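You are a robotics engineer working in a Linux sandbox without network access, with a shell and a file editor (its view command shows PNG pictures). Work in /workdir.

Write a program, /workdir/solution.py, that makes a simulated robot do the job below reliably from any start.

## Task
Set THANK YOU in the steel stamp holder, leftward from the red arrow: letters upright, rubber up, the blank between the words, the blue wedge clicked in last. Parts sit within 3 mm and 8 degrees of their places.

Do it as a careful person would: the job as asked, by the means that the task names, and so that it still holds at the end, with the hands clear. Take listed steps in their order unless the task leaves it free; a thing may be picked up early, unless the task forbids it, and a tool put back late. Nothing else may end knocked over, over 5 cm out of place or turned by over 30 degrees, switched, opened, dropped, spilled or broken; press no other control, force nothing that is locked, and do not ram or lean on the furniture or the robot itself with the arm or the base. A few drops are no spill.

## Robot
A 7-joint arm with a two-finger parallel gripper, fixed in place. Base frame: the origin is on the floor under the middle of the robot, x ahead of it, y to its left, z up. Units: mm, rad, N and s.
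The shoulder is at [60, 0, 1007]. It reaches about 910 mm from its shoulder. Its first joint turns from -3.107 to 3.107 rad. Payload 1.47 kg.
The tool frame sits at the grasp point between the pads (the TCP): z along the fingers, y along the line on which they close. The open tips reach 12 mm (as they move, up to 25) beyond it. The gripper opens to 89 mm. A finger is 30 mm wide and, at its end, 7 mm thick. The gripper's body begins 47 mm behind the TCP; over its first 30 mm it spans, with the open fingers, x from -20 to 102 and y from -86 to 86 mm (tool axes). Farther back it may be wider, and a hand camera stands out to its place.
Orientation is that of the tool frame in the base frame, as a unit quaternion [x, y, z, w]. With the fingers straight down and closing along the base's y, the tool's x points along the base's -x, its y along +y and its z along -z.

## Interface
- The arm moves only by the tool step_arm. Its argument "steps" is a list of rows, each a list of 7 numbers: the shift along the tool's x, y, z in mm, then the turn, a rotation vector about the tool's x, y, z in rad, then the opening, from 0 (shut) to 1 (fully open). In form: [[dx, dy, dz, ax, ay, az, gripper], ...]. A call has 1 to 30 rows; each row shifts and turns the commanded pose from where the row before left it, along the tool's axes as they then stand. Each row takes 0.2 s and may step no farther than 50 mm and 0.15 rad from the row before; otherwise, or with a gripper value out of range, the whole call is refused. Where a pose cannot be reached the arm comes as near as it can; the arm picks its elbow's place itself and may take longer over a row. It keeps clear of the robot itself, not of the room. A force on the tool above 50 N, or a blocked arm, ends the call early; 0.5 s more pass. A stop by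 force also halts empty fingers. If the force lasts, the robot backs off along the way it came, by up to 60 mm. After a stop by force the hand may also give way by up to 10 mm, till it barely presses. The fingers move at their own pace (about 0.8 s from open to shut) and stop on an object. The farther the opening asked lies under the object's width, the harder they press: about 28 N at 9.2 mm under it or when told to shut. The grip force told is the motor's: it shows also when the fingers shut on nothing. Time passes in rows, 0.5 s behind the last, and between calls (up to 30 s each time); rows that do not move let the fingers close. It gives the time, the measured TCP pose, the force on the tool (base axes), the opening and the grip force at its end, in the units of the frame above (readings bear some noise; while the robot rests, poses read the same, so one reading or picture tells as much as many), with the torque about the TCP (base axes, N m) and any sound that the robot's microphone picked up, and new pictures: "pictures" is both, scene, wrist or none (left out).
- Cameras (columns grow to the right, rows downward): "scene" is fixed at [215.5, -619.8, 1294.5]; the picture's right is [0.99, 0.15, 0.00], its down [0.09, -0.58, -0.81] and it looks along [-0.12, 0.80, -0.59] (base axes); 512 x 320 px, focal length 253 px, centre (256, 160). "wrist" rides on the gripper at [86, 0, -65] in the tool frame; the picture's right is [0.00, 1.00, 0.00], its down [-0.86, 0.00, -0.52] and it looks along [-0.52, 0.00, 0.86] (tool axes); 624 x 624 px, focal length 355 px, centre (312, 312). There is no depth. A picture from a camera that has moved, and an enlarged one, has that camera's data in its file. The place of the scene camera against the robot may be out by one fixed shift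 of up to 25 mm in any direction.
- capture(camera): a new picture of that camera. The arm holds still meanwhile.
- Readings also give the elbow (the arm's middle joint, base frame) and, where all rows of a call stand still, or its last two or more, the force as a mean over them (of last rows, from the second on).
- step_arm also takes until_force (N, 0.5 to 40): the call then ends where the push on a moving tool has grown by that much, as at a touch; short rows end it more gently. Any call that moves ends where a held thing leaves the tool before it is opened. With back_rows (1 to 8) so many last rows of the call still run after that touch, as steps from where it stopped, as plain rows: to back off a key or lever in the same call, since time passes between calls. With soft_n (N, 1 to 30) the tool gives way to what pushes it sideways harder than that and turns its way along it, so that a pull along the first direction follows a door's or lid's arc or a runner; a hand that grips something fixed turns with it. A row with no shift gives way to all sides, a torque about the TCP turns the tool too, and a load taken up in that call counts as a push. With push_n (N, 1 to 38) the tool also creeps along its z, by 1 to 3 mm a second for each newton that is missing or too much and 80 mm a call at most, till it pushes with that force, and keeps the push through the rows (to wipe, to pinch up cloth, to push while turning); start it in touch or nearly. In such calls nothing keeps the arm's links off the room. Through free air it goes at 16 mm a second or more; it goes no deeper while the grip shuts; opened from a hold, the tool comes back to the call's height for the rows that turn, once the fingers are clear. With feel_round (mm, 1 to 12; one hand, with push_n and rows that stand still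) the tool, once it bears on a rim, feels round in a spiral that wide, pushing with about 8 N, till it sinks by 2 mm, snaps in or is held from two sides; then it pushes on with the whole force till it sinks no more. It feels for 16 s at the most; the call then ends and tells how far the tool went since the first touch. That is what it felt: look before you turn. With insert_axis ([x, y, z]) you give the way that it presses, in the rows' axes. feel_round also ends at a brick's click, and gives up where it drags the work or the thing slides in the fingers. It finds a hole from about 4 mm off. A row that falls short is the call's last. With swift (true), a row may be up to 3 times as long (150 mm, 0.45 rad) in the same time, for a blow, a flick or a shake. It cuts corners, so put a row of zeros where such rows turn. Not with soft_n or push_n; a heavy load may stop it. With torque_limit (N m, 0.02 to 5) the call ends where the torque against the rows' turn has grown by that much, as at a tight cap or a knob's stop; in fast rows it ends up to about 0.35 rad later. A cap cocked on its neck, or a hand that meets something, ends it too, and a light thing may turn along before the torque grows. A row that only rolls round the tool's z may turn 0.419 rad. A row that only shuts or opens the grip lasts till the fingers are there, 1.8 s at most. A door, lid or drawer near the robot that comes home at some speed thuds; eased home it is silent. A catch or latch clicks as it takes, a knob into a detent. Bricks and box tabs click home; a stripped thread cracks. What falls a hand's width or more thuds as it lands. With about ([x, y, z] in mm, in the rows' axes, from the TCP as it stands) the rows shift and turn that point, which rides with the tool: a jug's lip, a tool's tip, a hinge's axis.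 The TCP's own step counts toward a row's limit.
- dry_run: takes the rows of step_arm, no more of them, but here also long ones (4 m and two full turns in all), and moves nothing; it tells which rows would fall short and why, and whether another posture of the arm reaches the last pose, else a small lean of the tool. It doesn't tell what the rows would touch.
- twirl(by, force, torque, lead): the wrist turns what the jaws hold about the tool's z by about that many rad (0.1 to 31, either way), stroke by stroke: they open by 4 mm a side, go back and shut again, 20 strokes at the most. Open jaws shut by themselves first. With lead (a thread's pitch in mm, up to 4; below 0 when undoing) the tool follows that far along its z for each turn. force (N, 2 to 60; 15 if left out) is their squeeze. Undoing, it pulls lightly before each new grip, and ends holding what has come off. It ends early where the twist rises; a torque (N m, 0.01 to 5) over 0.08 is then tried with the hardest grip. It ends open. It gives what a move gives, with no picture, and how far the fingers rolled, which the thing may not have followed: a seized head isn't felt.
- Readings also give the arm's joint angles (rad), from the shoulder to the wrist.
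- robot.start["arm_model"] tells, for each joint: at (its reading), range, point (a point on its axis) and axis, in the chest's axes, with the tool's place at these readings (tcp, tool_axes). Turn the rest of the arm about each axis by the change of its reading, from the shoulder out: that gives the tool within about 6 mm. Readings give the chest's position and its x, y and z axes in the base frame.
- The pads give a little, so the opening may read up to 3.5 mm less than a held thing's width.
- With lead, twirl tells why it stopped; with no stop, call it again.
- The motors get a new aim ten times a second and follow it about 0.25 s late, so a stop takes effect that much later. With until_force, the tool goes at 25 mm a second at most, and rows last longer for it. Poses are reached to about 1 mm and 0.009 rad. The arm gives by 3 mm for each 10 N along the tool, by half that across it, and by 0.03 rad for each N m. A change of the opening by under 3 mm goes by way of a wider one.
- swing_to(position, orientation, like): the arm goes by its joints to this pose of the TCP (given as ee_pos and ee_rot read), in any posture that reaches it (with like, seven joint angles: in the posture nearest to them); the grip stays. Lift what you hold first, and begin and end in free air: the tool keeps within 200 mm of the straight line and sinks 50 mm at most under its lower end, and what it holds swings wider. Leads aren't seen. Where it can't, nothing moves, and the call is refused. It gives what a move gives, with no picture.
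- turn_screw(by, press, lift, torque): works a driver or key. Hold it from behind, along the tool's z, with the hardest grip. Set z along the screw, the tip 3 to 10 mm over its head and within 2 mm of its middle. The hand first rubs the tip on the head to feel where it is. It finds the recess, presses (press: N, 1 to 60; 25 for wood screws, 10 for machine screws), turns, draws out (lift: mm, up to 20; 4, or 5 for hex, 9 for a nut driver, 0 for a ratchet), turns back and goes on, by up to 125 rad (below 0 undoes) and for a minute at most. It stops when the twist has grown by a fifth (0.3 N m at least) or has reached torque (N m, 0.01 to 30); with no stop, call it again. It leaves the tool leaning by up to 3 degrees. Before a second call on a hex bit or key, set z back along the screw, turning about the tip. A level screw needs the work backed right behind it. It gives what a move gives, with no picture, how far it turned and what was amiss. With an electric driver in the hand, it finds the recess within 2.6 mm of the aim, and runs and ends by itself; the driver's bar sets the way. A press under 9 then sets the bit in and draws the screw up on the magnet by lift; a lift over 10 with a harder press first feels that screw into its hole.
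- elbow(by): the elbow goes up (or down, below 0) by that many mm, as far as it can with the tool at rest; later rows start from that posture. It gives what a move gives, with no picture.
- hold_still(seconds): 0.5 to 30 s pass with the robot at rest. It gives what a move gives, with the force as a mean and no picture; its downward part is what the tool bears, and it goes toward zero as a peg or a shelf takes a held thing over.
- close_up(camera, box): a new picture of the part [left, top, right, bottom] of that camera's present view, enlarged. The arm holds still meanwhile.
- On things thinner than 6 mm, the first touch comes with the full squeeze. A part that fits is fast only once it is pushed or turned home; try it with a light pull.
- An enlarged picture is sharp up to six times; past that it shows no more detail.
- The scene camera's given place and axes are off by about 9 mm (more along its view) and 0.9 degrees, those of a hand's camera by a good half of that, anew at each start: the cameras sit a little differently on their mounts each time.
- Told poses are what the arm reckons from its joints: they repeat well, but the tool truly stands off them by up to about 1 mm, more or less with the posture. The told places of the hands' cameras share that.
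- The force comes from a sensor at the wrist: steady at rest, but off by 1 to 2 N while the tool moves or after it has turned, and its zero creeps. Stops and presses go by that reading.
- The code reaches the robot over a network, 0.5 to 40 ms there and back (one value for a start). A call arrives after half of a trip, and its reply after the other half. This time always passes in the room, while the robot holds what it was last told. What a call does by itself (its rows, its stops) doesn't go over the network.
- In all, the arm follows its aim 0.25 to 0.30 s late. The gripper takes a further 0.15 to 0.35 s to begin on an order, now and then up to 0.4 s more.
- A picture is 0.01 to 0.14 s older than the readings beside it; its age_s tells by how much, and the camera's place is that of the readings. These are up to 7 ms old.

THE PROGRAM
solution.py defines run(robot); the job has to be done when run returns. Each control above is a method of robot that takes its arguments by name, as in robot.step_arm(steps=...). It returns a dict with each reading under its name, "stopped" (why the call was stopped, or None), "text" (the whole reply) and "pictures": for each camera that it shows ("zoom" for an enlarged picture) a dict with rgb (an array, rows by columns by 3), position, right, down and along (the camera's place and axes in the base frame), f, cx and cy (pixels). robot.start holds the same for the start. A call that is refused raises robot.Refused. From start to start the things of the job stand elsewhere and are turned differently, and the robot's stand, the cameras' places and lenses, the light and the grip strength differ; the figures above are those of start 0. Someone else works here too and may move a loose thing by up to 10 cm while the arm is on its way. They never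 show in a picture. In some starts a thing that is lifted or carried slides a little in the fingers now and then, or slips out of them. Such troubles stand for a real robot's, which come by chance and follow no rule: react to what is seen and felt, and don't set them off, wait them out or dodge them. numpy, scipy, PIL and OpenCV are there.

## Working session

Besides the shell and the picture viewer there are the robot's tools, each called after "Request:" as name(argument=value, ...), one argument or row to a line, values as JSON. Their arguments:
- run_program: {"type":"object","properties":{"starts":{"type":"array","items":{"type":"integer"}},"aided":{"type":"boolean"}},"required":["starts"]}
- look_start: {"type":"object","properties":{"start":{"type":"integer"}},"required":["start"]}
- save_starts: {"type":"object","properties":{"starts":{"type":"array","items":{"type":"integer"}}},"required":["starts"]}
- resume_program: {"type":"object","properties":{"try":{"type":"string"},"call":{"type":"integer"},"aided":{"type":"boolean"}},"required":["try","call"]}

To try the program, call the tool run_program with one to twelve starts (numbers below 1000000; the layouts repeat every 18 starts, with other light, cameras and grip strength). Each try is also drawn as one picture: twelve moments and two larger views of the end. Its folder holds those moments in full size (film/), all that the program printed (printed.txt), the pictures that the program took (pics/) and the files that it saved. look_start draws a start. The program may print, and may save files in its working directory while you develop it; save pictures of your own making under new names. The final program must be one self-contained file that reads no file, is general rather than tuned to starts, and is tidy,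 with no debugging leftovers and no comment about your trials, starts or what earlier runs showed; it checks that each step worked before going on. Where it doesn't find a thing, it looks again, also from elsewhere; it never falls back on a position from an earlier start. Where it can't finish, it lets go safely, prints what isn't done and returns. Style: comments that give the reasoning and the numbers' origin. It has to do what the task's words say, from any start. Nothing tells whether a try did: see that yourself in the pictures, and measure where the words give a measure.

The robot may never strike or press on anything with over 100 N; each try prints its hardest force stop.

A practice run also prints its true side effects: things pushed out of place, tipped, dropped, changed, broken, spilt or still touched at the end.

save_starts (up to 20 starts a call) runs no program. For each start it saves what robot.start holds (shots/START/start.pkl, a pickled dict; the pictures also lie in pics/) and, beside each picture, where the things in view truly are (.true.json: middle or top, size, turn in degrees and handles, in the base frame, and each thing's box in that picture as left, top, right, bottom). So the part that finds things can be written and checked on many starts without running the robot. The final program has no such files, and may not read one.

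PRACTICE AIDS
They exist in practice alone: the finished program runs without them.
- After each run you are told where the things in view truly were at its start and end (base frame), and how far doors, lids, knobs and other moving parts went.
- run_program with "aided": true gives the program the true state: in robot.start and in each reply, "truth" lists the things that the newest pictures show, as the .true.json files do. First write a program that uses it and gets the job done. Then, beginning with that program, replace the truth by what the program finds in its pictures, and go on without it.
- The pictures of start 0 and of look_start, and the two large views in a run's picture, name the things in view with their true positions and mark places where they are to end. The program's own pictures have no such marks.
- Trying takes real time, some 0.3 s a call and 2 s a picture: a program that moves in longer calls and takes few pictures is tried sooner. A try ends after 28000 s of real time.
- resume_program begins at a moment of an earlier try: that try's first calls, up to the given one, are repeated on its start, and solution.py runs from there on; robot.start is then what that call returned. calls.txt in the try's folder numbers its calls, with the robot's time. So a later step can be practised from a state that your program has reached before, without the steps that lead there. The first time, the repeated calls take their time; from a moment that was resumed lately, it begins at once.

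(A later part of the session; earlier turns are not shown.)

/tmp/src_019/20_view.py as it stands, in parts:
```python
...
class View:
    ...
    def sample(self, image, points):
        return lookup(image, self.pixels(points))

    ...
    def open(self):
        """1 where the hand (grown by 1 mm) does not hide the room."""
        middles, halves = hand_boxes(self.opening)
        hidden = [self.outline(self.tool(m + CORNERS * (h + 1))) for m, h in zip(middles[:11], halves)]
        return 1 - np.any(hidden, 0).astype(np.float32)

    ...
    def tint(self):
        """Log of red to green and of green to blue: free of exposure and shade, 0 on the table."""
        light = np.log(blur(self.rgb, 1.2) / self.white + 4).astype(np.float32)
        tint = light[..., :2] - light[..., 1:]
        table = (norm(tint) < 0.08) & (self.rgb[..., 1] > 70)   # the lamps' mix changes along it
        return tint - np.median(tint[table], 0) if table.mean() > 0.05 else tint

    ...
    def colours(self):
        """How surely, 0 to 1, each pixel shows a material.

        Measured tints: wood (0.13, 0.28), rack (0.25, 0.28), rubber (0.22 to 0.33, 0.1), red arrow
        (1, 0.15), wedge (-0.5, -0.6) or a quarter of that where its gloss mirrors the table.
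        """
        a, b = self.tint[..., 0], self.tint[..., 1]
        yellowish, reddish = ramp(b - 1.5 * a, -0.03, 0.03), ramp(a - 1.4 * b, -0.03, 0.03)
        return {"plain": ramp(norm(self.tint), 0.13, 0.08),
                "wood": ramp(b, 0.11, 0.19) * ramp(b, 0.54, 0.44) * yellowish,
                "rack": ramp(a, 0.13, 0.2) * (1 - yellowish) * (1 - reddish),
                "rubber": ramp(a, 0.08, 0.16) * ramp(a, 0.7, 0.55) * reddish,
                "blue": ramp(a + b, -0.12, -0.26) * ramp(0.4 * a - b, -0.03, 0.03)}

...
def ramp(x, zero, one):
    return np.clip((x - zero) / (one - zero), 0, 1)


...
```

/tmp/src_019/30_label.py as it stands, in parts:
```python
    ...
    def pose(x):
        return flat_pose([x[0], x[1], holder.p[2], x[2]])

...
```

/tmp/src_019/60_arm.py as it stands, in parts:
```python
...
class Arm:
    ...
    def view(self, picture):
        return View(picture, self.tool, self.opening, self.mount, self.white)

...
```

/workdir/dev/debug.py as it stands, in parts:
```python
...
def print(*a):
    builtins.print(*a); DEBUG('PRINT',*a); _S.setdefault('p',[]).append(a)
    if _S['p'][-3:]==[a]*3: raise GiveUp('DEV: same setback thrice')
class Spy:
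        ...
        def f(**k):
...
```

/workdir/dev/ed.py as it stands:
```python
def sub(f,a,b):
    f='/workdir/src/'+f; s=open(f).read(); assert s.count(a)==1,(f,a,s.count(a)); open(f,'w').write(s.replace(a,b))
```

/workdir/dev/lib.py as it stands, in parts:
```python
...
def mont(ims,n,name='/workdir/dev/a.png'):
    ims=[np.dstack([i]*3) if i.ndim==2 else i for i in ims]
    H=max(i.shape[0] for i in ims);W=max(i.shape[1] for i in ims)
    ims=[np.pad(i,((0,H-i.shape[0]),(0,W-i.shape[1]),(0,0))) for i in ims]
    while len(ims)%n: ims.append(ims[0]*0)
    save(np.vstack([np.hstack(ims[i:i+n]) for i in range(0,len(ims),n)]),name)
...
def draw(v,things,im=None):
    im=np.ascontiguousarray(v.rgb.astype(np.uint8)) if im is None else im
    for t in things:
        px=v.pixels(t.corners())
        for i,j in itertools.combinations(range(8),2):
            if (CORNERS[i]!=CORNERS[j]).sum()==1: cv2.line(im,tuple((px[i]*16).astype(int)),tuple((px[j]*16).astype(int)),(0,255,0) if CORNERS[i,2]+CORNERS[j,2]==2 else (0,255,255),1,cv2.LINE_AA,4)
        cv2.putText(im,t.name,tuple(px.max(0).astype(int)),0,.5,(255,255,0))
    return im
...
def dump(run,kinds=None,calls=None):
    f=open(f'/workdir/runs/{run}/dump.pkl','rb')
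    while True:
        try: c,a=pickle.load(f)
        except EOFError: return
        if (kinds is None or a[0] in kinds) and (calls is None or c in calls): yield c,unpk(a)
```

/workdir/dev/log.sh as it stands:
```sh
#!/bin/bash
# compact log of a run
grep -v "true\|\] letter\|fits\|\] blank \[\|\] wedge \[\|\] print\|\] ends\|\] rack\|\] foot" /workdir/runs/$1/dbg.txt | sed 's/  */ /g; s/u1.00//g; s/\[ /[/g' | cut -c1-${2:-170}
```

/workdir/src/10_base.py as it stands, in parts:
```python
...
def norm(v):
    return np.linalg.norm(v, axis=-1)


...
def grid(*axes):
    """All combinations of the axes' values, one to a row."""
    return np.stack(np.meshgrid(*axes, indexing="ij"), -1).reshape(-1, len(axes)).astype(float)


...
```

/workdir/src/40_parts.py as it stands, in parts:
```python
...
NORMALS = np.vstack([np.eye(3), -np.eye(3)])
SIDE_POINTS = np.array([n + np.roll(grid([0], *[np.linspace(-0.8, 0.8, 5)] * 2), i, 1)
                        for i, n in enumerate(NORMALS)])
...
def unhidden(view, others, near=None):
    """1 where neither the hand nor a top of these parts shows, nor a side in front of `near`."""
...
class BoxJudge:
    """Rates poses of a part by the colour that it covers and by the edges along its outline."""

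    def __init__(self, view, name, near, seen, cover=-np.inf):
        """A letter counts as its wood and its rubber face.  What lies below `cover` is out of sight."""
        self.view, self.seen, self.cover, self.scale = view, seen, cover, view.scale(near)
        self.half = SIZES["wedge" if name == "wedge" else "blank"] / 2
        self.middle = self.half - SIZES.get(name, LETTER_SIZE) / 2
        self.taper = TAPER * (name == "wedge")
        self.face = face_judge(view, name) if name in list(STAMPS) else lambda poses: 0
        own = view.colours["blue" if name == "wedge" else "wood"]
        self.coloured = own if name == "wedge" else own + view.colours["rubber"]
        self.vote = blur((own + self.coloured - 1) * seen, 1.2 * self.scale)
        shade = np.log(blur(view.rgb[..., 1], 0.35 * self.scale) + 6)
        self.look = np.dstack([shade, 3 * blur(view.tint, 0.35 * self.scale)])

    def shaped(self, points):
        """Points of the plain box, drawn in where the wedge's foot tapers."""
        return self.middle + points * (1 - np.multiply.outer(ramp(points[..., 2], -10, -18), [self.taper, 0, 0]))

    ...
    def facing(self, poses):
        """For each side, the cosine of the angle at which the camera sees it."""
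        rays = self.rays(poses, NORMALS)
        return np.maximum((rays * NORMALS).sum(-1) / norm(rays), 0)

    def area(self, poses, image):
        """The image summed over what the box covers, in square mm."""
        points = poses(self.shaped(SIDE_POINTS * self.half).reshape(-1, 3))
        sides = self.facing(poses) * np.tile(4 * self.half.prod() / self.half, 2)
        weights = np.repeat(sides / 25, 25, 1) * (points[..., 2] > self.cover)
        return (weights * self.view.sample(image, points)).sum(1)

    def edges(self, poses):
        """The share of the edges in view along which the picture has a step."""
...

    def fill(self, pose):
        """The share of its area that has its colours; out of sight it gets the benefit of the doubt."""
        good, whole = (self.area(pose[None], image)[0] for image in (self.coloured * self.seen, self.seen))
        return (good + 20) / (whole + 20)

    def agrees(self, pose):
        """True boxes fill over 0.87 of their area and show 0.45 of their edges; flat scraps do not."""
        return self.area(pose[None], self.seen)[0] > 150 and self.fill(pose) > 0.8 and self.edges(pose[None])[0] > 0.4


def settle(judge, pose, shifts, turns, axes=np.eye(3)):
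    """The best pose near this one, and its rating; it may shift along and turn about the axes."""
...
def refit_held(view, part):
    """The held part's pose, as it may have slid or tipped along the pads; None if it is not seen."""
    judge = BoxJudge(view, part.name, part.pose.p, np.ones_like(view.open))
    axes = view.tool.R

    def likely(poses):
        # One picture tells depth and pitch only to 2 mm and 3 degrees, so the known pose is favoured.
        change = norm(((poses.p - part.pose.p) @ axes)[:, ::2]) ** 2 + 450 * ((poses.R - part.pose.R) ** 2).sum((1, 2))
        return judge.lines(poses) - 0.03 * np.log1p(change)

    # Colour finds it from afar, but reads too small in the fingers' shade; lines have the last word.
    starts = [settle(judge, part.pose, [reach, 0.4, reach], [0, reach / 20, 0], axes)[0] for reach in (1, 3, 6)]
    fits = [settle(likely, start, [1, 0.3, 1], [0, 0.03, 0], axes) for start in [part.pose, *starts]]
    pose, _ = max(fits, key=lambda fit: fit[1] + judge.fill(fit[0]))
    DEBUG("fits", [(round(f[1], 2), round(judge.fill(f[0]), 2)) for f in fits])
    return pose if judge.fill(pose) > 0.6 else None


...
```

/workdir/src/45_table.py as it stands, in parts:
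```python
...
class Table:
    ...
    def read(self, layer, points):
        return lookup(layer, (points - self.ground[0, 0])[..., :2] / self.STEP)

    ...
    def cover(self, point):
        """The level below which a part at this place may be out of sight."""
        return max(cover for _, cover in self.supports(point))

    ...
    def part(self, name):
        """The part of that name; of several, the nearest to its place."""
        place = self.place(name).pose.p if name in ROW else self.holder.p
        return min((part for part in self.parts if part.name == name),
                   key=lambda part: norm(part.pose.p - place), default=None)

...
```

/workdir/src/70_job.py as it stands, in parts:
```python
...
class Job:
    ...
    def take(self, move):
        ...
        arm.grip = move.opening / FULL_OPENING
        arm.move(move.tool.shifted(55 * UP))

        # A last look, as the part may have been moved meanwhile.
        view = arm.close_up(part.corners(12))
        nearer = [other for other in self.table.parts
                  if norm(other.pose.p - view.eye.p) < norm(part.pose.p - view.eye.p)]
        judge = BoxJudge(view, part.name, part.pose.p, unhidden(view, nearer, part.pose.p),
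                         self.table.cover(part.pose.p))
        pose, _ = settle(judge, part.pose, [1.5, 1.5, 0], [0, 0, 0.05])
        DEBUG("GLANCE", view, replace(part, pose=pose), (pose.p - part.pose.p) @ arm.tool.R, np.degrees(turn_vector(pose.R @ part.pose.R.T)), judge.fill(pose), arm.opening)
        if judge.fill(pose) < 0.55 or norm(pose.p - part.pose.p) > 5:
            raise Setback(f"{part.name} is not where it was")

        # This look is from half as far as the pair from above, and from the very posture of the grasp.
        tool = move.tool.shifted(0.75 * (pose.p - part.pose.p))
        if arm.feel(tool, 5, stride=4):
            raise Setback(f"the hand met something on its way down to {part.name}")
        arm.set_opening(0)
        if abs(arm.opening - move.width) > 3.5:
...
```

Request:
run_program(
  starts=[19,20,21,22,23,25],
  aided=true,
)

```text
start 19: the program ran to its end; ended at 726 s after 479 calls; force stops 0; side effects: none; picture: runs/021_start19/film.png
truly, at the start (base frame, mm): letter t block middle [617.0, 101.0, 777.0], turned 126.0 degrees; letter h block middle [346.0, 349.0, 777.0], turned -21.0 degrees; letter a block middle [506.0, 155.0, 777.0], turned 67.0 degrees; letter n block middle [464.0, 203.0, 777.0], turned -132.0 degrees; letter k block middle [450.0, 249.0, 777.0], turned 90.0 degrees; blank stamp block middle [553.0, 296.0, 784.0], turned -45.0 degrees; letter y block middle [562.0, 109.0, 777.0], turned -144.0 degrees; letter o block middle [521.0, 397.0, 777.0], turned -50.0 degrees; letter u block middle [727.0, 203.0, 777.0], turned -65.0 degrees; blue wedge middle [712.0, 115.0, 778.0], turned -151.0 degrees; letter f block middle [475.0, 286.0, 785.0], turned -45.0 degrees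; letter e block middle [587.0, 262.0, 785.0], turned -45.0 degrees; letter stamp rack middle [587.0, 262.0, 767.0], turned -45.0 degrees
truly, at the end (base frame, mm): letter t block middle [477.0, 435.0, 783.0], turned -45.0 degrees; letter h block middle [464.0, 447.0, 783.0], turned 135.0 degrees; letter a block middle [452.0, 460.0, 783.0], turned -45.0 degrees; letter n block middle [439.0, 473.0, 783.0], turned 135.0 degrees; letter k block middle [426.0, 486.0, 783.0], turned -45.0 degrees; blank stamp block middle [413.0, 498.0, 782.0], turned 135.0 degrees; letter y block middle [401.0, 511.0, 783.0], turned -45.0 degrees; letter o block middle [388.0, 524.0, 783.0], turned -45.0 degrees; letter u block middle [375.0, 537.0, 783.0], turned -45.0 degrees; blue wedge middle [363.0, 550.0, 784.0], turned -45.0 degrees; steel stamp holder middle [417.0, 488.0, 769.0], turned -45.0 degrees; letter f block middle [475.0, 286.0, 785.0], turned -45.0 degrees; letter e block middle [587.0, 262.0, 785.0], turned -45.0 degrees; letter stamp rack middle [587.0, 262.0, 767.0], turned -45.0 degrees; bread tile middle [622.0, 634.0, 762.0], turned -46.0 degrees; grey craft mat middle [672.0, 601.0, 761.0], turned -45.0 degrees
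truly, parts that move: inner tile bottom flap turns from 180 (shut) to 0 (open) degrees: 12.1 at the start, 12.1 to 12.1 on the way, 12.1 at the end; inner tile left flap turns from 180 (shut) to 0 (open) degrees: 16.1 at the start, 16.1 to 16.1 on the way, 16.1 at the end; outer tile bottom flap turns from 180 (shut) to 0 (open) degrees: 10.1 at the start, 10.1 to 10.1 on the way, 10.1 at the end
Looking again: a move fell short (stopped in row 11: the held thing left the tool; the commanded pose is now the measured one).
Looking again: a move fell short (stopped in row 8: the held thing left the tool; the commanded pose is now the measured one).
THANK YOU is set and the wedge has clicked in.

start 20: the program ran to its end; ended at 658 s after 396 calls; force stops 0; side effects: none; picture: runs/021_start20/film.png
truly, at the start (base frame, mm): letter t block middle [757.0, 35.0, 777.0], turned 81.0 degrees; letter h block middle [367.0, 192.0, 777.0], turned 141.0 degrees; letter a block middle [518.0, 37.0, 777.0], turned -126.0 degrees; letter n block middle [461.0, 211.0, 777.0], turned -91.0 degrees; letter k block middle [536.0, 1.0, 777.0], turned -49.0 degrees; blank stamp block middle [553.0, 154.0, 784.0], turned -45.0 degrees; letter y block middle [588.0, -43.0, 777.0], turned 151.0 degrees; letter o block middle [315.0, 266.0, 777.0], turned 42.0 degrees; letter u block middle [684.0, -62.0, 777.0], turned -109.0 degrees; blue wedge middle [655.0, 52.0, 786.0], turned -45.0 degrees; steel stamp holder middle [417.0, 346.0, 769.0], turned -45.0 degrees; letter f block middle [475.0, 144.0, 785.0], turned -45.0 degrees; letter l block middle [597.0, 198.0, 785.0], turned -45.0 degrees; letter e block middle [587.0, 120.0, 785.0], turned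 -45.0 degrees; inner tile bottom flap middle [597.0, 467.0, 763.0], turned to 12.1 degrees (shut 180.0, open 0.0); letter stamp rack middle [587.0, 120.0, 767.0], turned -45.0 degrees
truly, at the end (base frame, mm): letter t block middle [478.0, 293.0, 783.0], turned -45.0 degrees; letter h block middle [465.0, 306.0, 783.0], turned -45.0 degrees; letter a block middle [452.0, 318.0, 783.0], turned -45.0 degrees; letter n block middle [439.0, 331.0, 783.0], turned -45.0 degrees; letter k block middle [427.0, 344.0, 783.0], turned -45.0 degrees; blank stamp block middle [414.0, 356.0, 782.0], turned 135.0 degrees; letter y block middle [401.0, 369.0, 783.0], turned -45.0 degrees; letter o block middle [388.0, 382.0, 783.0], turned 135.0 degrees; letter u block middle [376.0, 395.0, 783.0], turned -45.0 degrees; blue wedge middle [363.0, 407.0, 784.0], turned 135.0 degrees; steel stamp holder middle [417.0, 346.0, 769.0], turned -45.0 degrees; letter f block middle [475.0, 144.0, 785.0], turned -45.0 degrees; letter l block middle [597.0, 198.0, 785.0], turned -45.0 degrees; letter e block middle [587.0, 120.0, 785.0], turned -45.0 degrees; letter stamp rack middle [587.0, 120.0, 767.0], turned -45.0 degrees; bread tile middle [622.0, 492.0, 762.0], turned -46.0 degrees
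truly, parts that move: inner tile bottom flap turns from 180 (shut) to 0 (open) degrees: 12.1 at the start, 12.1 to 12.1 on the way, 12.1 at the end; inner tile left flap turns from 180 (shut) to 0 (open) degrees: 16.1 at the start, 16.1 to 16.1 on the way, 16.1 at the end; outer tile bottom flap turns from 180 (shut) to 0 (open) degrees: 10.1 at the start, 10.1 to 10.1 on the way, 10.1 at the end
THANK YOU is set and the wedge has clicked in.

start 21: the program ran to its end; ended at 284 s after 193 calls; force stops 0; side effects: type h is still touched; picture: runs/021_start21/film.png
truly, at the start (base frame, mm): letter t block middle [651.0, -6.0, 777.0], turned 112.0 degrees; letter h block middle [526.0, 77.0, 769.0], turned 143.0 degrees; letter a block middle [550.0, 53.0, 777.0], turned 107.0 degrees; letter n block middle [480.0, 129.0, 777.0], turned -112.0 degrees; letter k block middle [763.0, 43.0, 777.0], turned 112.0 degrees; blank stamp block middle [805.0, 81.0, 776.0], turned 10.0 degrees; letter y block middle [468.0, 279.0, 777.0], turned -87.0 degrees; letter o block middle [829.0, 38.0, 777.0], turned -74.0 degrees; letter u block middle [401.0, 319.0, 777.0], turned -98.0 degrees; blue wedge middle [690.0, 88.0, 786.0], turned -45.0 degrees; letter f block middle [510.0, 180.0, 785.0], turned -45.0 degrees; steel stamp holder middle [452.0, 382.0, 769.0], turned -45.0 degrees; letter e block middle [622.0, 156.0, 785.0], turned -45.0 degrees; letter stamp rack middle [622.0, 156.0, 767.0], turned -45.0 degrees; letter l block middle [632.0, 234.0, 785.0], turned -45.0 degrees
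truly, at the end (base frame, mm): letter h block middle [256.0, 506.0, 838.0], turned -120.0 degrees; letter a block middle [550.0, 53.0, 777.0], turned 107.0 degrees; letter n block middle [480.0, 129.0, 777.0], turned -112.0 degrees; letter y block middle [468.0, 279.0, 777.0], turned -87.0 degrees; letter u block middle [401.0, 319.0, 777.0], turned -98.0 degrees; steel stamp holder middle [452.0, 382.0, 769.0], turned -45.0 degrees; bread tile middle [600.0, 645.0, 762.0], turned -51.0 degrees; bread tile middle [657.0, 528.0, 762.0], turned -46.0 degrees; letter f block middle [510.0, 180.0, 785.0], turned -45.0 degrees; rubber brayer middle [529.0, 883.0, 771.0], turned -45.0 degrees
truly, parts that move: inner tile bottom flap turns from 180 (shut) to 0 (open) degrees: 12.1 at the start, 12.1 to 12.1 on the way, 12.1 at the end; inner tile left flap turns from 180 (shut) to 0 (open) degrees: 16.1 at the start, 16.1 to 16.1 on the way, 16.1 at the end; outer tile bottom flap turns from 180 (shut) to 0 (open) degrees: 10.1 at the start, 10.1 to 10.1 on the way, 10.1 at the end
Not finished: there is no room to set block down.  Not set: H, A, N, K, blank, Y, O, U, wedge.

start 22: the program ran to its end; ended at 719 s after 444 calls; force stops 0; side effects: none; picture: runs/021_start22/film.png
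truly, at the start (base frame, mm): letter t block middle [844.0, 11.0, 777.0], turned -36.0 degrees; letter h block middle [737.0, 129.0, 785.0], turned -45.0 degrees; letter a block middle [748.0, -117.0, 777.0], turned -148.0 degrees; letter n block middle [675.0, -45.0, 777.0], turned 127.0 degrees; letter k block middle [554.0, 44.0, 777.0], turned 38.0 degrees; blank stamp block middle [794.0, -75.0, 776.0], turned 91.0 degrees; letter y block middle [637.0, -21.0, 777.0], turned 165.0 degrees; letter o block middle [540.0, 200.0, 777.0], turned 170.0 degrees; letter u block middle [727.0, 51.0, 785.0], turned -45.0 degrees; blue wedge middle [761.0, 17.0, 786.0], turned -45.0 degrees; steel stamp holder middle [523.0, 311.0, 769.0], turned -45.0 degrees; letter f block middle [581.0, 109.0, 785.0], turned -45.0 degrees; inner tile bottom flap middle [703.0, 432.0, 763.0], turned to 12.1 degrees (shut 180.0, open 0.0); outer tile bottom flap middle [644.0, 551.0, 763.0], turned to 10.1 degrees (shut 180.0, open 0.0); letter l block middle [703.0, 163.0, 785.0], turned -45.0 degrees; inner tile left flap middle [704.0, 482.0, 763.0], turned to 16.1 degrees (shut 180.0, open 0.0)
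truly, at the end (base frame, mm): letter t block middle [584.0, 258.0, 783.0], turned -45.0 degrees; letter h block middle [571.0, 271.0, 783.0], turned -45.0 degrees; letter a block middle [558.0, 284.0, 783.0], turned -45.0 degrees; letter n block middle [546.0, 296.0, 783.0], turned -45.0 degrees; letter k block middle [533.0, 309.0, 783.0], turned -45.0 degrees; blank stamp block middle [520.0, 322.0, 782.0], turned -45.0 degrees; letter y block middle [507.0, 334.0, 783.0], turned -45.0 degrees; letter o block middle [494.0, 347.0, 783.0], turned 135.0 degrees; letter u block middle [482.0, 360.0, 783.0], turned -45.0 degrees; blue wedge middle [469.0, 373.0, 784.0], turned -45.0 degrees; steel stamp holder middle [523.0, 311.0, 769.0], turned -45.0 degrees; letter f block middle [581.0, 109.0, 785.0], turned -45.0 degrees; letter l block middle [703.0, 163.0, 785.0], turned -45.0 degrees; letter e block middle [693.0, 85.0, 785.0], turned -45.0 degrees; bread tile middle [728.0, 457.0, 762.0], turned -46.0 degrees; letter stamp rack middle [693.0, 85.0, 767.0], turned -45.0 degrees
truly, parts that move: inner tile bottom flap turns from 180 (shut) to 0 (open) degrees: 12.1 at the start, 12.1 to 12.1 on the way, 12.1 at the end; outer tile bottom flap turns from 180 (shut) to 0 (open) degrees: 10.1 at the start, 10.1 to 10.1 on the way, 10.1 at the end; inner tile left flap turns from 180 (shut) to 0 (open) degrees: 16.1 at the start, 16.1 to 16.1 on the way, 16.1 at the end
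Looking again: T is not where it was.
THANK YOU is set and the wedge has clicked in.

start 23: the program ran to its end; ended at 723 s after 471 calls; force stops 0; side effects: none; picture: runs/021_start23/film.png
truly, at the start (base frame, mm): letter t block middle [522.0, 86.0, 777.0], turned 4.0 degrees; letter h block middle [674.0, 223.0, 785.0], turned -46.0 degrees; letter a block middle [725.0, -6.0, 777.0], turned -118.0 degrees; letter n block middle [603.0, 22.0, 777.0], turned 109.0 degrees; letter k block middle [744.0, 58.0, 777.0], turned 35.0 degrees; blank stamp block middle [364.0, 257.0, 776.0], turned 54.0 degrees; letter y block middle [552.0, 171.0, 785.0], turned -46.0 degrees; letter o block middle [425.0, 249.0, 777.0], turned -63.0 degrees; letter u block middle [460.0, 150.0, 777.0], turned 79.0 degrees; blue wedge middle [696.0, 111.0, 786.0], turned -46.0 degrees; letter f block middle [518.0, 206.0, 785.0], turned -46.0 degrees; steel stamp holder middle [452.0, 382.0, 769.0], turned -45.0 degrees; letter e block middle [629.0, 180.0, 785.0], turned -46.0 degrees; letter l block middle [641.0, 258.0, 785.0], turned -46.0 degrees; letter stamp rack middle [629.0, 180.0, 767.0], turned -46.0 degrees
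truly, at the end (base frame, mm): letter t block middle [513.0, 329.0, 783.0], turned -45.0 degrees; letter h block middle [500.0, 341.0, 783.0], turned -45.0 degrees; letter a block middle [487.0, 354.0, 783.0], turned -45.0 degrees; letter n block middle [474.0, 367.0, 783.0], turned -45.0 degrees; letter k block middle [462.0, 380.0, 783.0], turned -45.0 degrees; blank stamp block middle [449.0, 392.0, 782.0], turned 135.0 degrees; letter y block middle [436.0, 405.0, 783.0], turned -45.0 degrees; letter o block middle [423.0, 417.0, 783.0], turned 135.0 degrees; letter u block middle [410.0, 430.0, 783.0], turned -45.0 degrees; blue wedge middle [397.0, 443.0, 784.0], turned 136.0 degrees; steel stamp holder middle [452.0, 382.0, 769.0], turned -45.0 degrees; letter f block middle [518.0, 206.0, 785.0], turned -46.0 degrees; letter stamp rack middle [629.0, 180.0, 767.0], turned -46.0 degrees; bread tile middle [657.0, 528.0, 762.0], turned -46.0 degrees; grey craft mat middle [707.0, 495.0, 761.0], turned -45.0 degrees; bread tile middle [600.0, 645.0, 762.0], turned -51.0 degrees
truly, parts that move: inner tile bottom flap turns from 180 (shut) to 0 (open) degrees: 12.1 at the start, 12.1 to 12.1 on the way, 12.1 at the end; inner tile left flap turns from 180 (shut) to 0 (open) degrees: 16.1 at the start, 16.1 to 16.1 on the way, 16.1 at the end; outer tile bottom flap turns from 180 (shut) to 0 (open) degrees: 10.1 at the start, 10.1 to 10.1 on the way, 10.1 at the end
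Looking again: U is not seen in the hand.
Looking again: U is not seen in the hand.
THANK YOU is set and the wedge has clicked in.

start 25: the program ran to its end; ended at 647 s after 382 calls; force stops 0; side effects: none; picture: runs/021_start25/film.png
truly, at the start (base frame, mm): letter t block middle [432.0, 239.0, 777.0], turned -157.0 degrees; letter h block middle [528.0, 281.0, 769.0], turned 129.0 degrees; letter a block middle [471.0, 69.0, 777.0], turned 23.0 degrees; letter n block middle [543.0, 77.0, 785.0], turned -45.0 degrees; letter k block middle [590.0, -55.0, 777.0], turned 92.0 degrees; blank stamp block middle [504.0, 37.0, 776.0], turned -42.0 degrees; letter y block middle [650.0, -69.0, 777.0], turned 129.0 degrees; letter o block middle [535.0, -10.0, 777.0], turned -29.0 degrees; letter u block middle [735.0, 42.0, 777.0], turned -159.0 degrees; blue wedge middle [720.0, -40.0, 778.0], turned 79.0 degrees; steel stamp holder middle [417.0, 347.0, 769.0], turned -45.0 degrees; letter f block middle [475.0, 144.0, 785.0], turned -45.0 degrees; letter l block middle [597.0, 198.0, 785.0], turned -45.0 degrees; letter e block middle [587.0, 120.0, 785.0], turned -45.0 degrees; letter stamp rack middle [587.0, 120.0, 767.0], turned -45.0 degrees; inner tile bottom flap middle [596.0, 467.0, 763.0], turned to 12.1 degrees (shut 180.0, open 0.0)
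truly, at the end (base frame, mm): letter t block middle [477.0, 293.0, 783.0], turned -45.0 degrees; letter h block middle [465.0, 306.0, 783.0], turned -45.0 degrees; letter a block middle [452.0, 319.0, 783.0], turned -45.0 degrees; letter n block middle [439.0, 331.0, 783.0], turned 135.0 degrees; letter k block middle [426.0, 344.0, 783.0], turned -45.0 degrees; blank stamp block middle [414.0, 357.0, 782.0], turned -45.0 degrees; letter y block middle [401.0, 370.0, 783.0], turned -45.0 degrees; letter o block middle [388.0, 383.0, 783.0], turned 135.0 degrees; letter u block middle [376.0, 395.0, 783.0], turned -45.0 degrees; blue wedge middle [362.0, 408.0, 784.0], turned -45.0 degrees; steel stamp holder middle [417.0, 347.0, 769.0], turned -45.0 degrees; letter f block middle [475.0, 144.0, 785.0], turned -45.0 degrees; letter l block middle [597.0, 198.0, 785.0], turned -45.0 degrees; letter e block middle [587.0, 120.0, 785.0], turned -45.0 degrees; letter stamp rack middle [587.0, 120.0, 767.0], turned -45.0 degrees; bread tile middle [622.0, 493.0, 762.0], turned -46.0 degrees
truly, parts that move: inner tile bottom flap turns from 180 (shut) to 0 (open) degrees: 12.1 at the start, 12.1 to 12.1 on the way, 12.1 at the end; inner tile left flap turns from 180 (shut) to 0 (open) degrees: 16.1 at the start, 16.1 to 16.1 on the way, 16.1 at the end; outer tile bottom flap turns from 180 (shut) to 0 (open) degrees: 10.1 at the start, 10.1 to 10.1 on the way, 10.1 at the end
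THANK YOU is set and the wedge has clicked in.
```

```bash
cd /workdir; bash dev/log.sh 021_start21 170 | tail -42; grep "true letter h" runs/021_start21/dbg.txt | awk '{print $1,$6,$7,$8,$9,$10}' | sed 's/\.00//g' | tr '\n' ';'; echo; grep -B4 -A1 "PRINT Look" runs/021_start23/dbg.txt | cut -c1-160
```

```text
[51] PAIR [467.44 279.64 759.37] Y[468.4 278.4 776.4]y-88 
[51] ROW 2 
[55] PAIR [478.77 128.31 759.37] N[479.8 127.3 776.4]y67 
[59] PAIR [623.44 157.64 759.37] E[622.4 155.8 784.4]y-46 
[63] PAIR [509.44 181.64 759.37] F[510.7 179.4 784.4]y-46 
[67] PAIR [542.77 59.64 759.37] A[550.3 52.3 776.4]y106 block[526.9 77. 768.4]y76u-0.00 
[71] PAIR [259.44 287.64 759.37] 
[75] PAIR [427.44 103.64 759.37] 
[79] PAIR [651.17 -6.02 759.37] T[651.3 -6.2 776.4]y112 
[79] MOVE T True 22.00 34.00 0.00 [-4.5 0. 28.7] [513.36 328.18 782.37]
[82] GLANCE T[651. -5.8 776.4]y111 [0.48 -0.12 -0. ] [0. 0. -0.17] 0.94 33.90
[89] LABEL [-0.92 -1.47 0. ] -45.72
[90] HAND T[417.6 385.6 845. ]y-46 [-0.19 0.37 -0.1 ] 0.42 22.00
[90] ROOM [8.59]
[94] ENTER 0 [-4.42 0.49 -0.27] -1
[96] SLIDE [-1.52 0.45 1.23] True
[97] SLIDE [-1.23 0.46 1.23] False
[104] PAIR [499.11 340.7 759.37] T[511.2 328.3 782.4]y-46 
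[104] ROW 2 T [-0.3 -0.2]
[108] PAIR [526.95 76.95 759.37] A[550.1 52.1 776.4]y106 block[526.8 76.7 768.4]y76u-0.00 
[108] MOVE block False 34.00 46.00 -0.00 [9. 0. 22.2] [255.44 505.64 768.37]
[111] GLANCE block[526.1 76.8 768.4]y76u-0.00 [-0.73 0.08 -0. ] [0. 0. -0.37] 0.84 46.40
[118] HAND block[255. 505.7 830.7]y60u0.00 [-0.36 -0.14 -0.2 ] 0.25 33.90
[120] DOWN [-0.84 -0.28 0.15]
[127] PAIR [254.64 505.45 759.37] block[254.4 506.1 768.4]y149u-0.00 
[127] MOVE block False 22.00 34.00 56.00 [-8.12 0. 25.25] [255.44 505.64 776.37]
[130] GLANCE block[253.9 504.9 768.4]y150u-0.00 [-0.11 -1.28 -0.15] [-0. 0. 0.18] 1.00 33.90
[138] HAND block[254.6 493.7 881.2]y-90 [-33.87 -0.89 -28.86] -4.11 22.00
[143] DOWN [0.97 0.93 -4.89]
[150] PAIR [256.41 506.56 759.37] block[256.5 548.5 768.4]y89u-0.00 
[154] PAIR [256.51 548.49 759.37] block[255.5 549. 768.4]y89u-0.00 
[154] MOVE block False 22.00 34.00 62.00 [-11.94 0. 26.45] [255.44 505.64 776.37]
[157] GLANCE block[255.2 548.6 768.4]y89u-0.00 [-0.18 -0.25 -0.33] [0. 0. 0.13] 1.00 33.90
[165] HAND block[252.4 501.3 881.9]y-120 [-24.77 -0.48 -36.36] -4.51 22.00
[170] DOWN [-0.61 -0.29 -4.38]
[177] PAIR [254.76 505.35 759.37] block[278.4 543.1 768.4]y59u-0.00 
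[181] PAIR [278.36 543.09 759.37] block[277.7 543.6 768.4]y60u-0.00 
[181] MOVE block False 22.00 34.00 62.00 [-11.94 -0. 26.45] [255.44 505.64 776.37]
[184] GLANCE block[276. 543.4 768.4]y59u-0.00 [-0.48 -1.32 -0.9 ] [0. -0. -0.13] 0.99 33.90
[192] HAND block[250.6 499.1 883.1]y-120u0.99 [-27.61 -0.51 -35.52] -8.19 22.00
[193] PRINT Not finished: there is no room to set block down. Not set: H, A, N, K, blank, Y, O, U, wedge.
[193] CPU 29.75
[1] 526 77 769 143 90;[113] 526 76 769 125 90;[114] 526 76 784 67 90;[115] 525 76 831 106 90;[117] 256 506 831 -166 90;[119] 256 505 776 -153 90;[120] 255 505 769 -163 90;[121] 256 505 769 150 90;[132] 255 504 769 94 90;[133] 256 504 785 67 90;[134] 255 504 832 -143 90;[136] 266 504 844 -61 34;[137] 256 506 839 -90 0;[140] 256 520 850 -90 34;[141] 256 546 846 91 94;[142] 256 547 790 92 94;[143] 257 547 779 91 94;[144] 257 547 769 -91 90;[159] 255 548 769 179 90;[160] 255 548 784 -169 90;[161] 255 548 831 -160 90;[162] 255 548 831 -161 90;[163] 259 517 844 -106 28;[164] 256 506 838 -120 0;[167] 262 515 847 -120 28;[168] 277 542 840 63 95;[169] 277 542 784 63 95;[170] 278 542 774 63 95;[171] 278 542 769 60 90;[186] 277 543 770 119 90;[187] 276 543 784 145 90;[188] 277 542 831 123 90;[189] 277 542 831 121 90;[190] 261 516 843 -120 28;[191] 256 506 839 -120 0;[193] 256 506 838 -120 0;
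[303]    true letter u block 455.00 344.00 849.00 -45.00 0
[304] LABEL [0.13 0.34 0.  ] -44.61
[305] fits 1.14 0.59 1.14 0.59 1.14 0.59 1.14 0.59
[305] HAND  U[454.3 344.9 849.3]y-45u1.00 None 22.00
[305] PRINT Looking again: U is not seen in the hand.
[308]    true letter u block 236.00 464.00 839.00 -30.00 0
--
[349]    true letter u block 456.00 343.00 848.00 -45.00 1
[350] LABEL [-0.85  1.09  0.  ] -44.58
[351] fits 1.16 0.56 1.16 0.57 1.16 0.57 1.16 0.57
[351] HAND  U[455.7 342.6 848.6]y-45u1.00 None 22.00
[351] PRINT Looking again: U is not seen in the hand.
[354]    true letter u block 334.00 344.00 839.00 -30.00 1
```

```bash
cd /workdir && cat > dev/t16.py <<'EOF'
exec(open('/workdir/dev/lib.py').read())
ims=[];ms=[]
for run,cs in (('021_start21',{138,165}),('021_start23',{305,351})):
  for c,a in dump(run,['GLANCE','HAND'],cs):
    v,t=a[1],a[2]
    ims.append(cv2.resize(draw(v,[t]),(400,400)))
    C=v.colours
    ms.append(cv2.resize(np.dstack([C['rubber'],C['wood'],C['plain']])*255+C['rack'][...,None]*120,(400,400)))
    print(run,c,v.white)
    for p in ((312,200),(312,300),(312,400),(312,450)): print('  ',p,v.rgb[p[1],p[0]],v.tint[p[1],p[0]])
mont(ims+ms,4)
EOF
python3 dev/t16.py; grep "CAL" runs/021*/dbg.txt
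```

```text
021_start21 138 [1.1  1.   1.03]
   (312, 200) [76. 57. 45.] [0.18 0.23]
   (312, 300) [62. 46. 37.] [0.18 0.21]
   (312, 400) [56. 42. 34.] [0.18 0.22]
   (312, 450) [52. 39. 31.] [0.19 0.22]
021_start21 165 [1.1  1.   1.03]
   (312, 200) [86. 65. 52.] [0.19 0.24]
   (312, 300) [63. 47. 39.] [0.19 0.21]
   (312, 400) [53. 40. 32.] [0.19 0.23]
   (312, 450) [51. 38. 29.] [0.2  0.24]
021_start23 305 [1.11 1.   1.05]
   (312, 200) [79. 60. 47.] [0.18 0.25]
   (312, 300) [56. 41. 32.] [0.17 0.26]
   (312, 400) [5. 2. 2.] [ 0.31 -0.01]
   (312, 450) [46. 32. 27.] [0.26 0.12]
021_start23 351 [1.11 1.   1.05]
   (312, 200) [79. 61. 47.] [0.17 0.25]
   (312, 300) [58. 43. 33.] [0.18 0.26]
   (312, 400) [5. 1. 1.] [0.29 0.03]
   (312, 450) [40. 29. 26.] [0.25 0.08]
runs/021_start19/dbg.txt:[22] CAL 7 [-3.44  1.61  3.28] [ 2.64  2.81 -2.35] [418.12 487.76 768.65] 0.23
runs/021_start20/dbg.txt:[16] CAL 7 [-5.12  0.75 -4.9 ] [ 4.76 -1.93  8.45] [417.76 345.77 768.71] 0.12
runs/021_start21/dbg.txt:[16] CAL 7 [ 0.69 -0.56 -4.78] [  5.45 -13.57  18.09] [451.86 382.15 768.37] 0.38
runs/021_start22/dbg.txt:[16] CAL 7 [2.29 0.17 5.49] [-0.9   3.59  1.03] [523.32 310.97 768.93] 0.23
runs/021_start23/dbg.txt:[16] CAL 7 [-6.93 -5.1   0.79] [1.22 6.83 6.56] [451.69 380.41 769.01] 0.38
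runs/021_start25/dbg.txt:[16] CAL 7 [-1.62  4.45  5.73] [-0.3  -2.84  0.67] [416.59 346.67 768.94] 0.12
```

View /workdir/dev/a.png

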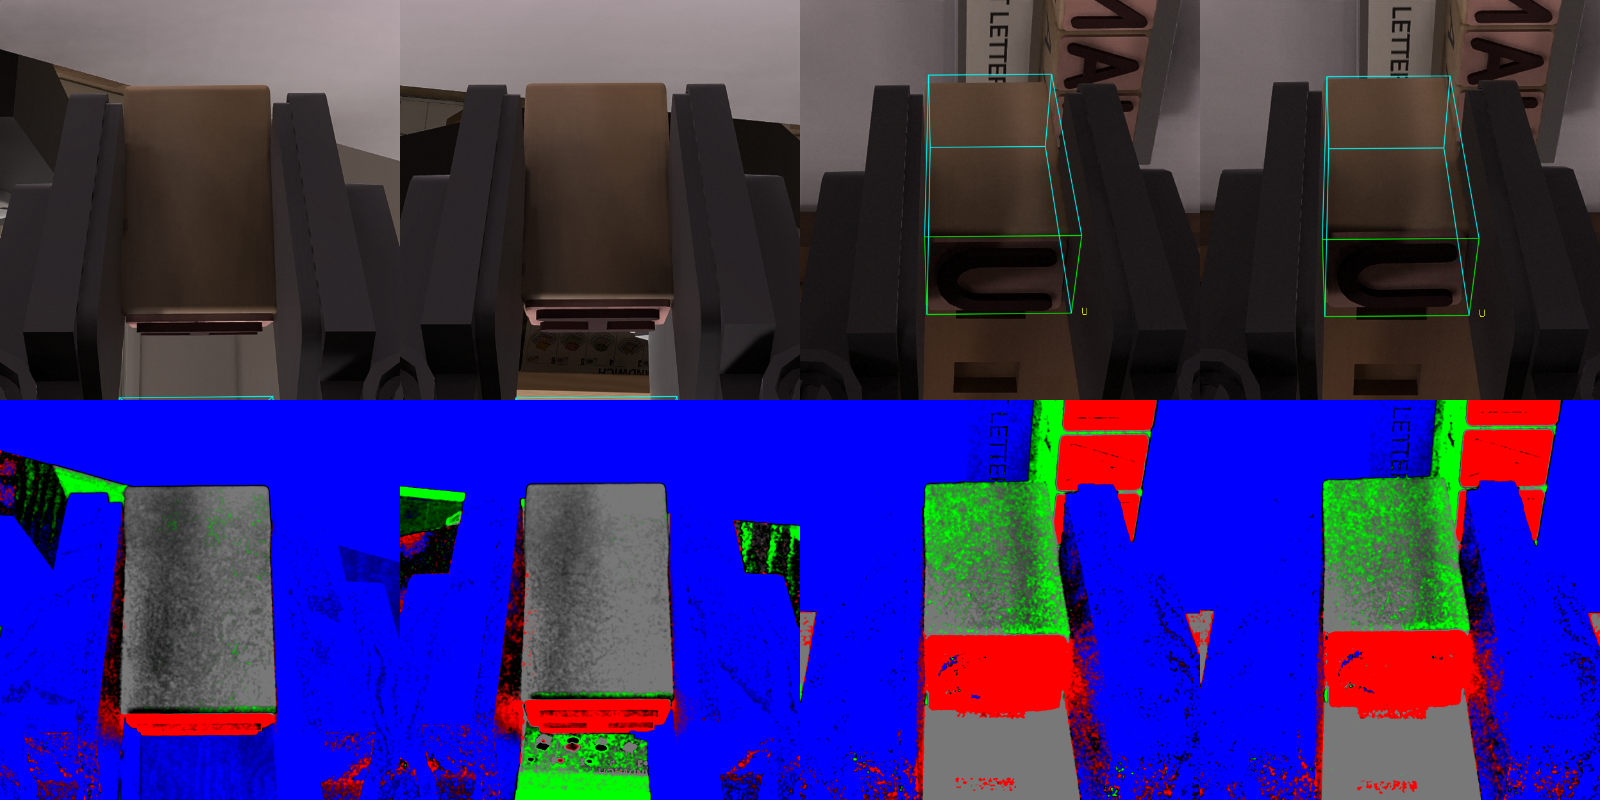

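```bash
cd /workdir && cat > dev/t18.py <<'EOF'
exec(open('/workdir/dev/lib.py').read())
import collections
for run in sys.argv[1:]:
  S=collections.defaultdict(list)
  for c,a in dump(run,['PAIR','GLANCE','HAND']):
    V,T=(a[1],a[3]) if a[0]=='PAIR' else ([a[1]],[a[2]])
    for v in V:
      if a[0]=='PAIR' and a[4].rack:
        pts=a[4].rack.pose(grid(np.linspace(-120,120,40),np.linspace(-80,80,30),[7])); ok=v.sample(v.open,pts)>.99
        if ok.sum()>200: S['rack'].append(np.median(v.sample(v.tint,pts)[ok],0))
      for t in T:
        if t.name=='wedge' or (a[0]=='PAIR' and t.name not in('blank','block')): continue
        J=BoxJudge(v,t.name,t.pose.p,v.open); f=J.facing(t.pose[None])[0]
        for i in range(6):
            if f[i]>.25 and not (i==2 and t.name!='blank'):
                S[a[0]+('top' if (t.pose.R@NORMALS[i])[2]>.7 else 'side')].append(np.median(v.sample(v.tint,t.pose(J.shaped(SIDE_POINTS[i]*J.half))),0))
  print(run,' | '.join('%s %.2f..%.2f b%.2f'%(k,*np.percentile([x[1]-1.5*x[0] for x in S[k]],[0,100]),min(x[1] for x in S[k])) for k in sorted(S)))
EOF
for r in 016_start7 017_start0 017_start6 021_start19 021_start20 021_start21 021_start22 021_start23 021_start25; do python3 dev/t18.py $r & done; wait; nproc
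```

```text
021_start21 GLANCEside 0.00..0.06 b0.30 | GLANCEtop 0.08..0.10 b0.26 | HANDside -0.00..0.07 b0.00 | HANDtop 0.09..0.09 b0.34 | PAIRside 0.00..0.05 b0.21 | PAIRtop 0.07..0.12 b0.25 | rack -0.13..-0.06 b0.20
017_start0 GLANCEside 0.05..0.09 b0.27 | GLANCEtop 0.09..0.09 b0.27 | HANDside 0.01..0.04 b0.24 | HANDtop 0.11..0.11 b0.30 | PAIRside -0.26..0.06 b0.11 | PAIRtop 0.09..0.13 b0.26 | rack -0.12..-0.07 b0.21
021_start20 GLANCEside 0.04..0.10 b0.25 | GLANCEtop 0.12..0.12 b0.27 | HANDside 0.03..0.10 b0.25 | HANDtop 0.10..0.10 b0.32 | PAIRside -0.26..0.08 b0.11 | PAIRtop 0.07..0.14 b0.25 | rack -0.11..-0.07 b0.23
021_start25 GLANCEside 0.01..0.07 b0.25 | GLANCEtop 0.10..0.10 b0.27 | HANDside 0.02..0.08 b0.25 | HANDtop 0.09..0.09 b0.32 | PAIRside -0.26..0.08 b0.12 | PAIRtop 0.07..0.10 b0.26 | rack -0.12..-0.10 b0.25
021_start19 GLANCEside 0.02..0.11 b0.24 | GLANCEtop 0.05..0.15 b0.23 | HANDside -0.00..0.08 b0.23 | HANDtop 0.08..0.08 b0.30 | PAIRside -0.27..0.08 b0.11 | PAIRtop 0.06..0.16 b0.25 | rack -0.12..-0.06 b0.23
017_start6 GLANCEside 0.04..0.08 b0.26 | GLANCEtop 0.10..0.10 b0.27 | HANDside 0.01..0.11 b0.25 | HANDtop 0.11..0.11 b0.32 | PAIRside -0.26..0.08 b0.11 | PAIRtop 0.06..0.10 b0.25 | rack -0.11..-0.06 b0.23
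021_start22 GLANCEside -0.01..0.09 b-0.00 | GLANCEtop 0.09..0.09 b0.24 | HANDside -0.04..0.13 b0.23 | HANDtop 0.07..0.11 b0.32 | PAIRside -0.26..0.06 b0.11 | PAIRtop 0.07..0.11 b0.25 | rack -0.12..-0.10 b0.23
021_start23 GLANCEside 0.01..0.08 b0.26 | GLANCEtop 0.07..0.07 b0.22 | HANDside -0.06..0.10 b0.22 | HANDtop 0.06..0.06 b0.28 | PAIRside -0.27..0.04 b0.10 | PAIRtop 0.06..0.10 b0.24 | rack -0.12..-0.10 b0.21
016_start7 GLANCEside 0.00..0.09 b-0.01 | GLANCEtop 0.11..0.11 b0.28 | HANDside -0.00..0.12 b0.25 | HANDtop 0.14..0.14 b0.34 | PAIRside -0.25..0.09 b0.12 | PAIRtop 0.07..0.12 b0.25 | rack -0.10..-0.07 b0.24
2
```

```bash
cd /workdir && python3 - <<'EOF'
exec(open('dev/ed.py').read())
sub('20_view.py','''        return {"plain": ramp(norm(self.tint), 0.13, 0.08),
                "wood": ramp(b, 0.11, 0.19) * ramp(b, 0.54, 0.44) * yellowish,
''','''        warm = ramp(b, 0.11, 0.19) * ramp(b, 0.54, 0.44) * (1 - reddish)
        return {"plain": ramp(norm(self.tint), 0.13, 0.08),
                "wood": warm * yellowish,
                "shaded wood": warm * (0.75 + 0.25 * yellowish),
''')
sub('20_view.py','''        Measured tints: wood (0.13, 0.28), rack (0.25, 0.28), rubber (0.22 to 0.33, 0.1), red arrow
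        (1, 0.15), wedge (-0.5, -0.6) or a quarter of that where its gloss mirrors the table.
''','''        Measured tints: wood (0.13, 0.28) but as far as (0.2, 0.22) in the hand's shade, rack
        (0.25, 0.28), rubber (0.22 to 0.33, 0.1), red arrow (1, 0.15), wedge (-0.5, -0.6) or a quarter
        of that where its gloss mirrors the table.
''')
sub('40_parts.py','''seen, cover=-np.inf):''','''seen, cover=-np.inf, wood="wood"):''')
sub('40_parts.py','''"blue" if name == "wedge" else "wood"]''','''"blue" if name == "wedge" else wood]''')
sub('40_parts.py','''np.ones_like(view.open))''','''np.ones_like(view.open), wood="shaded wood")''')
sub('40_parts.py','''    def fill(self, pose):
        """The share of its area that has its colours; out of sight it gets the benefit of the doubt."""
        good, whole = (self.area(pose[None], image)[0] for image in (self.coloured * self.seen, self.seen))
        return (good + 20) / (whole + 20)
''','''    def fill(self, pose, unseen=0.0):
        """The share of its area that has its colours; out of sight it tends to `unseen`."""
        good, whole = (self.area(pose[None], image)[0] for image in (self.coloured * self.seen, self.seen))
        return (good + 20 * unseen) / (whole + 20)
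''')
sub('40_parts.py','''        return self.area(pose[None], self.seen)[0] > 150 and self.fill(pose) > 0.8 and self.edges(pose[None])[0] > 0.4
''','''        return (self.area(pose[None], self.seen)[0] > 150 and self.fill(pose, unseen=1) > 0.8
                and self.edges(pose[None])[0] > 0.4)
''')
sub('70_job.py','''self.table.cover(part.pose.p))''','''self.table.cover(part.pose.p), "shaded wood")''')
sub('70_job.py','''if judge.fill(pose) < 0.55 or''','''if judge.fill(pose, unseen=1) < 0.55 or''')
EOF
cat > dev/t19.py <<'EOF'
exec(open('/workdir/dev/lib.py').read())
DEBUG=lambda *a:None
# refit all HAND and GLANCE pictures, print changes
for run in sys.argv[1:]:
  table=None; out=[]
  for c,a in dump(run,['PAIR','GLANCE','HAND']):
    if a[0]=='PAIR': table=a[4]; table.parts=a[3]; continue
    v,t=a[1],a[2]
    if a[0]=='HAND':
        p=refit_held(v,t); J=BoxJudge(v,t.name,t.pose.p,np.ones_like(v.open),wood='shaded wood')
    else:
        oth=[o for o in table.parts if norm(o.pose.p-t.pose.p)>8 and norm(o.pose.p-v.eye.p)<norm(t.pose.p-v.eye.p)]
        J=BoxJudge(v,t.name,t.pose.p,unhidden(v,oth,t.pose.p),table.cover(t.pose.p),'shaded wood')
        p,_=settle(J,t.pose,[1.5,1.5,0],[0,0,.05])
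    out.append(f'{a[0][0]}{c}:None' if p is None else f'{a[0][0]}{c}:{norm(p.p-t.pose.p):.1f}/{J.fill(p):.2f}/{J.edges(p[None])[0]:.2f}'.replace('/0.','/'))
  print(run,*out)
EOF
python3 dev/t19.py 021_start21 021_start22 & python3 dev/t19.py 021_start23 021_start20; wait
```

```text
021_start21 G82:0.0/94/81 H90:0.1/97/83 G111:0.1/93/84 H118:0.1/91/84 G130:0.0/97/84 H138:None G157:0.0/97/83 H165:8.5/68/86 G184:0.0/97/84 H192:None
021_start22 G70:0.0/97/82 H78:0.9/77/80 G90:3.1/00/04 G133:0.0/95/80 H141:0.1/96/74 G161:0.0/97/75 H169:0.2/96/83 G189:0.0/97/79 H197:0.0/97/84 G217:0.0/97/84 H225:0.2/95/84 G245:0.0/96/81 H253:0.1/97/83 G274:0.0/96/79 H281:0.1/87/81 G293:0.0/95/81 H301:0.1/97/81 G321:0.0/95/81 H329:0.1/94/76 G349:0.0/96/81 H357:0.2/96/84 G378:0.0/94/76 H386:0.2/96/84 G410:0.0/96/90 H418:0.1/97/90
021_start23 G70:0.0/93/79 H78:0.0/97/82 G99:0.0/94/76 H107:0.2/97/83 G127:0.0/97/78 H135:0.1/97/85 G155:0.0/97/82 H163:0.1/96/84 G183:0.0/96/80 H191:0.1/95/84 G212:0.0/96/82 H220:0.0/93/78 G240:0.0/96/79 H248:0.1/90/75 G268:0.0/97/82 H276:0.1/88/77 G296:0.0/97/80 H305:1.0/87/77 H309:0.2/92/82 G343:0.0/96/81 H351:0.5/86/78 H355:0.2/92/81 G397:0.1/88/82 H404:0.2/77/81 G416:0.5/96/80 H424:0.2/88/79 G448:0.0/97/91 H456:0.1/97/88
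021_start20 G82:0.0/97/82 H90:0.1/97/83 G111:0.0/97/82 H119:0.1/95/83 G140:0.1/97/78 H148:0.0/97/84 G168:0.0/97/81 H176:0.2/95/83 G196:0.0/97/82 H204:0.1/97/83 G224:0.1/96/81 H232:0.1/96/77 G252:0.0/96/80 H260:0.2/95/74 G281:0.0/97/79 H289:0.1/97/77 G309:0.0/97/79 H317:0.1/95/79 G341:0.0/97/91 H349:0.2/97/87 G371:0.0/96/87 H379:0.1/97/87
```

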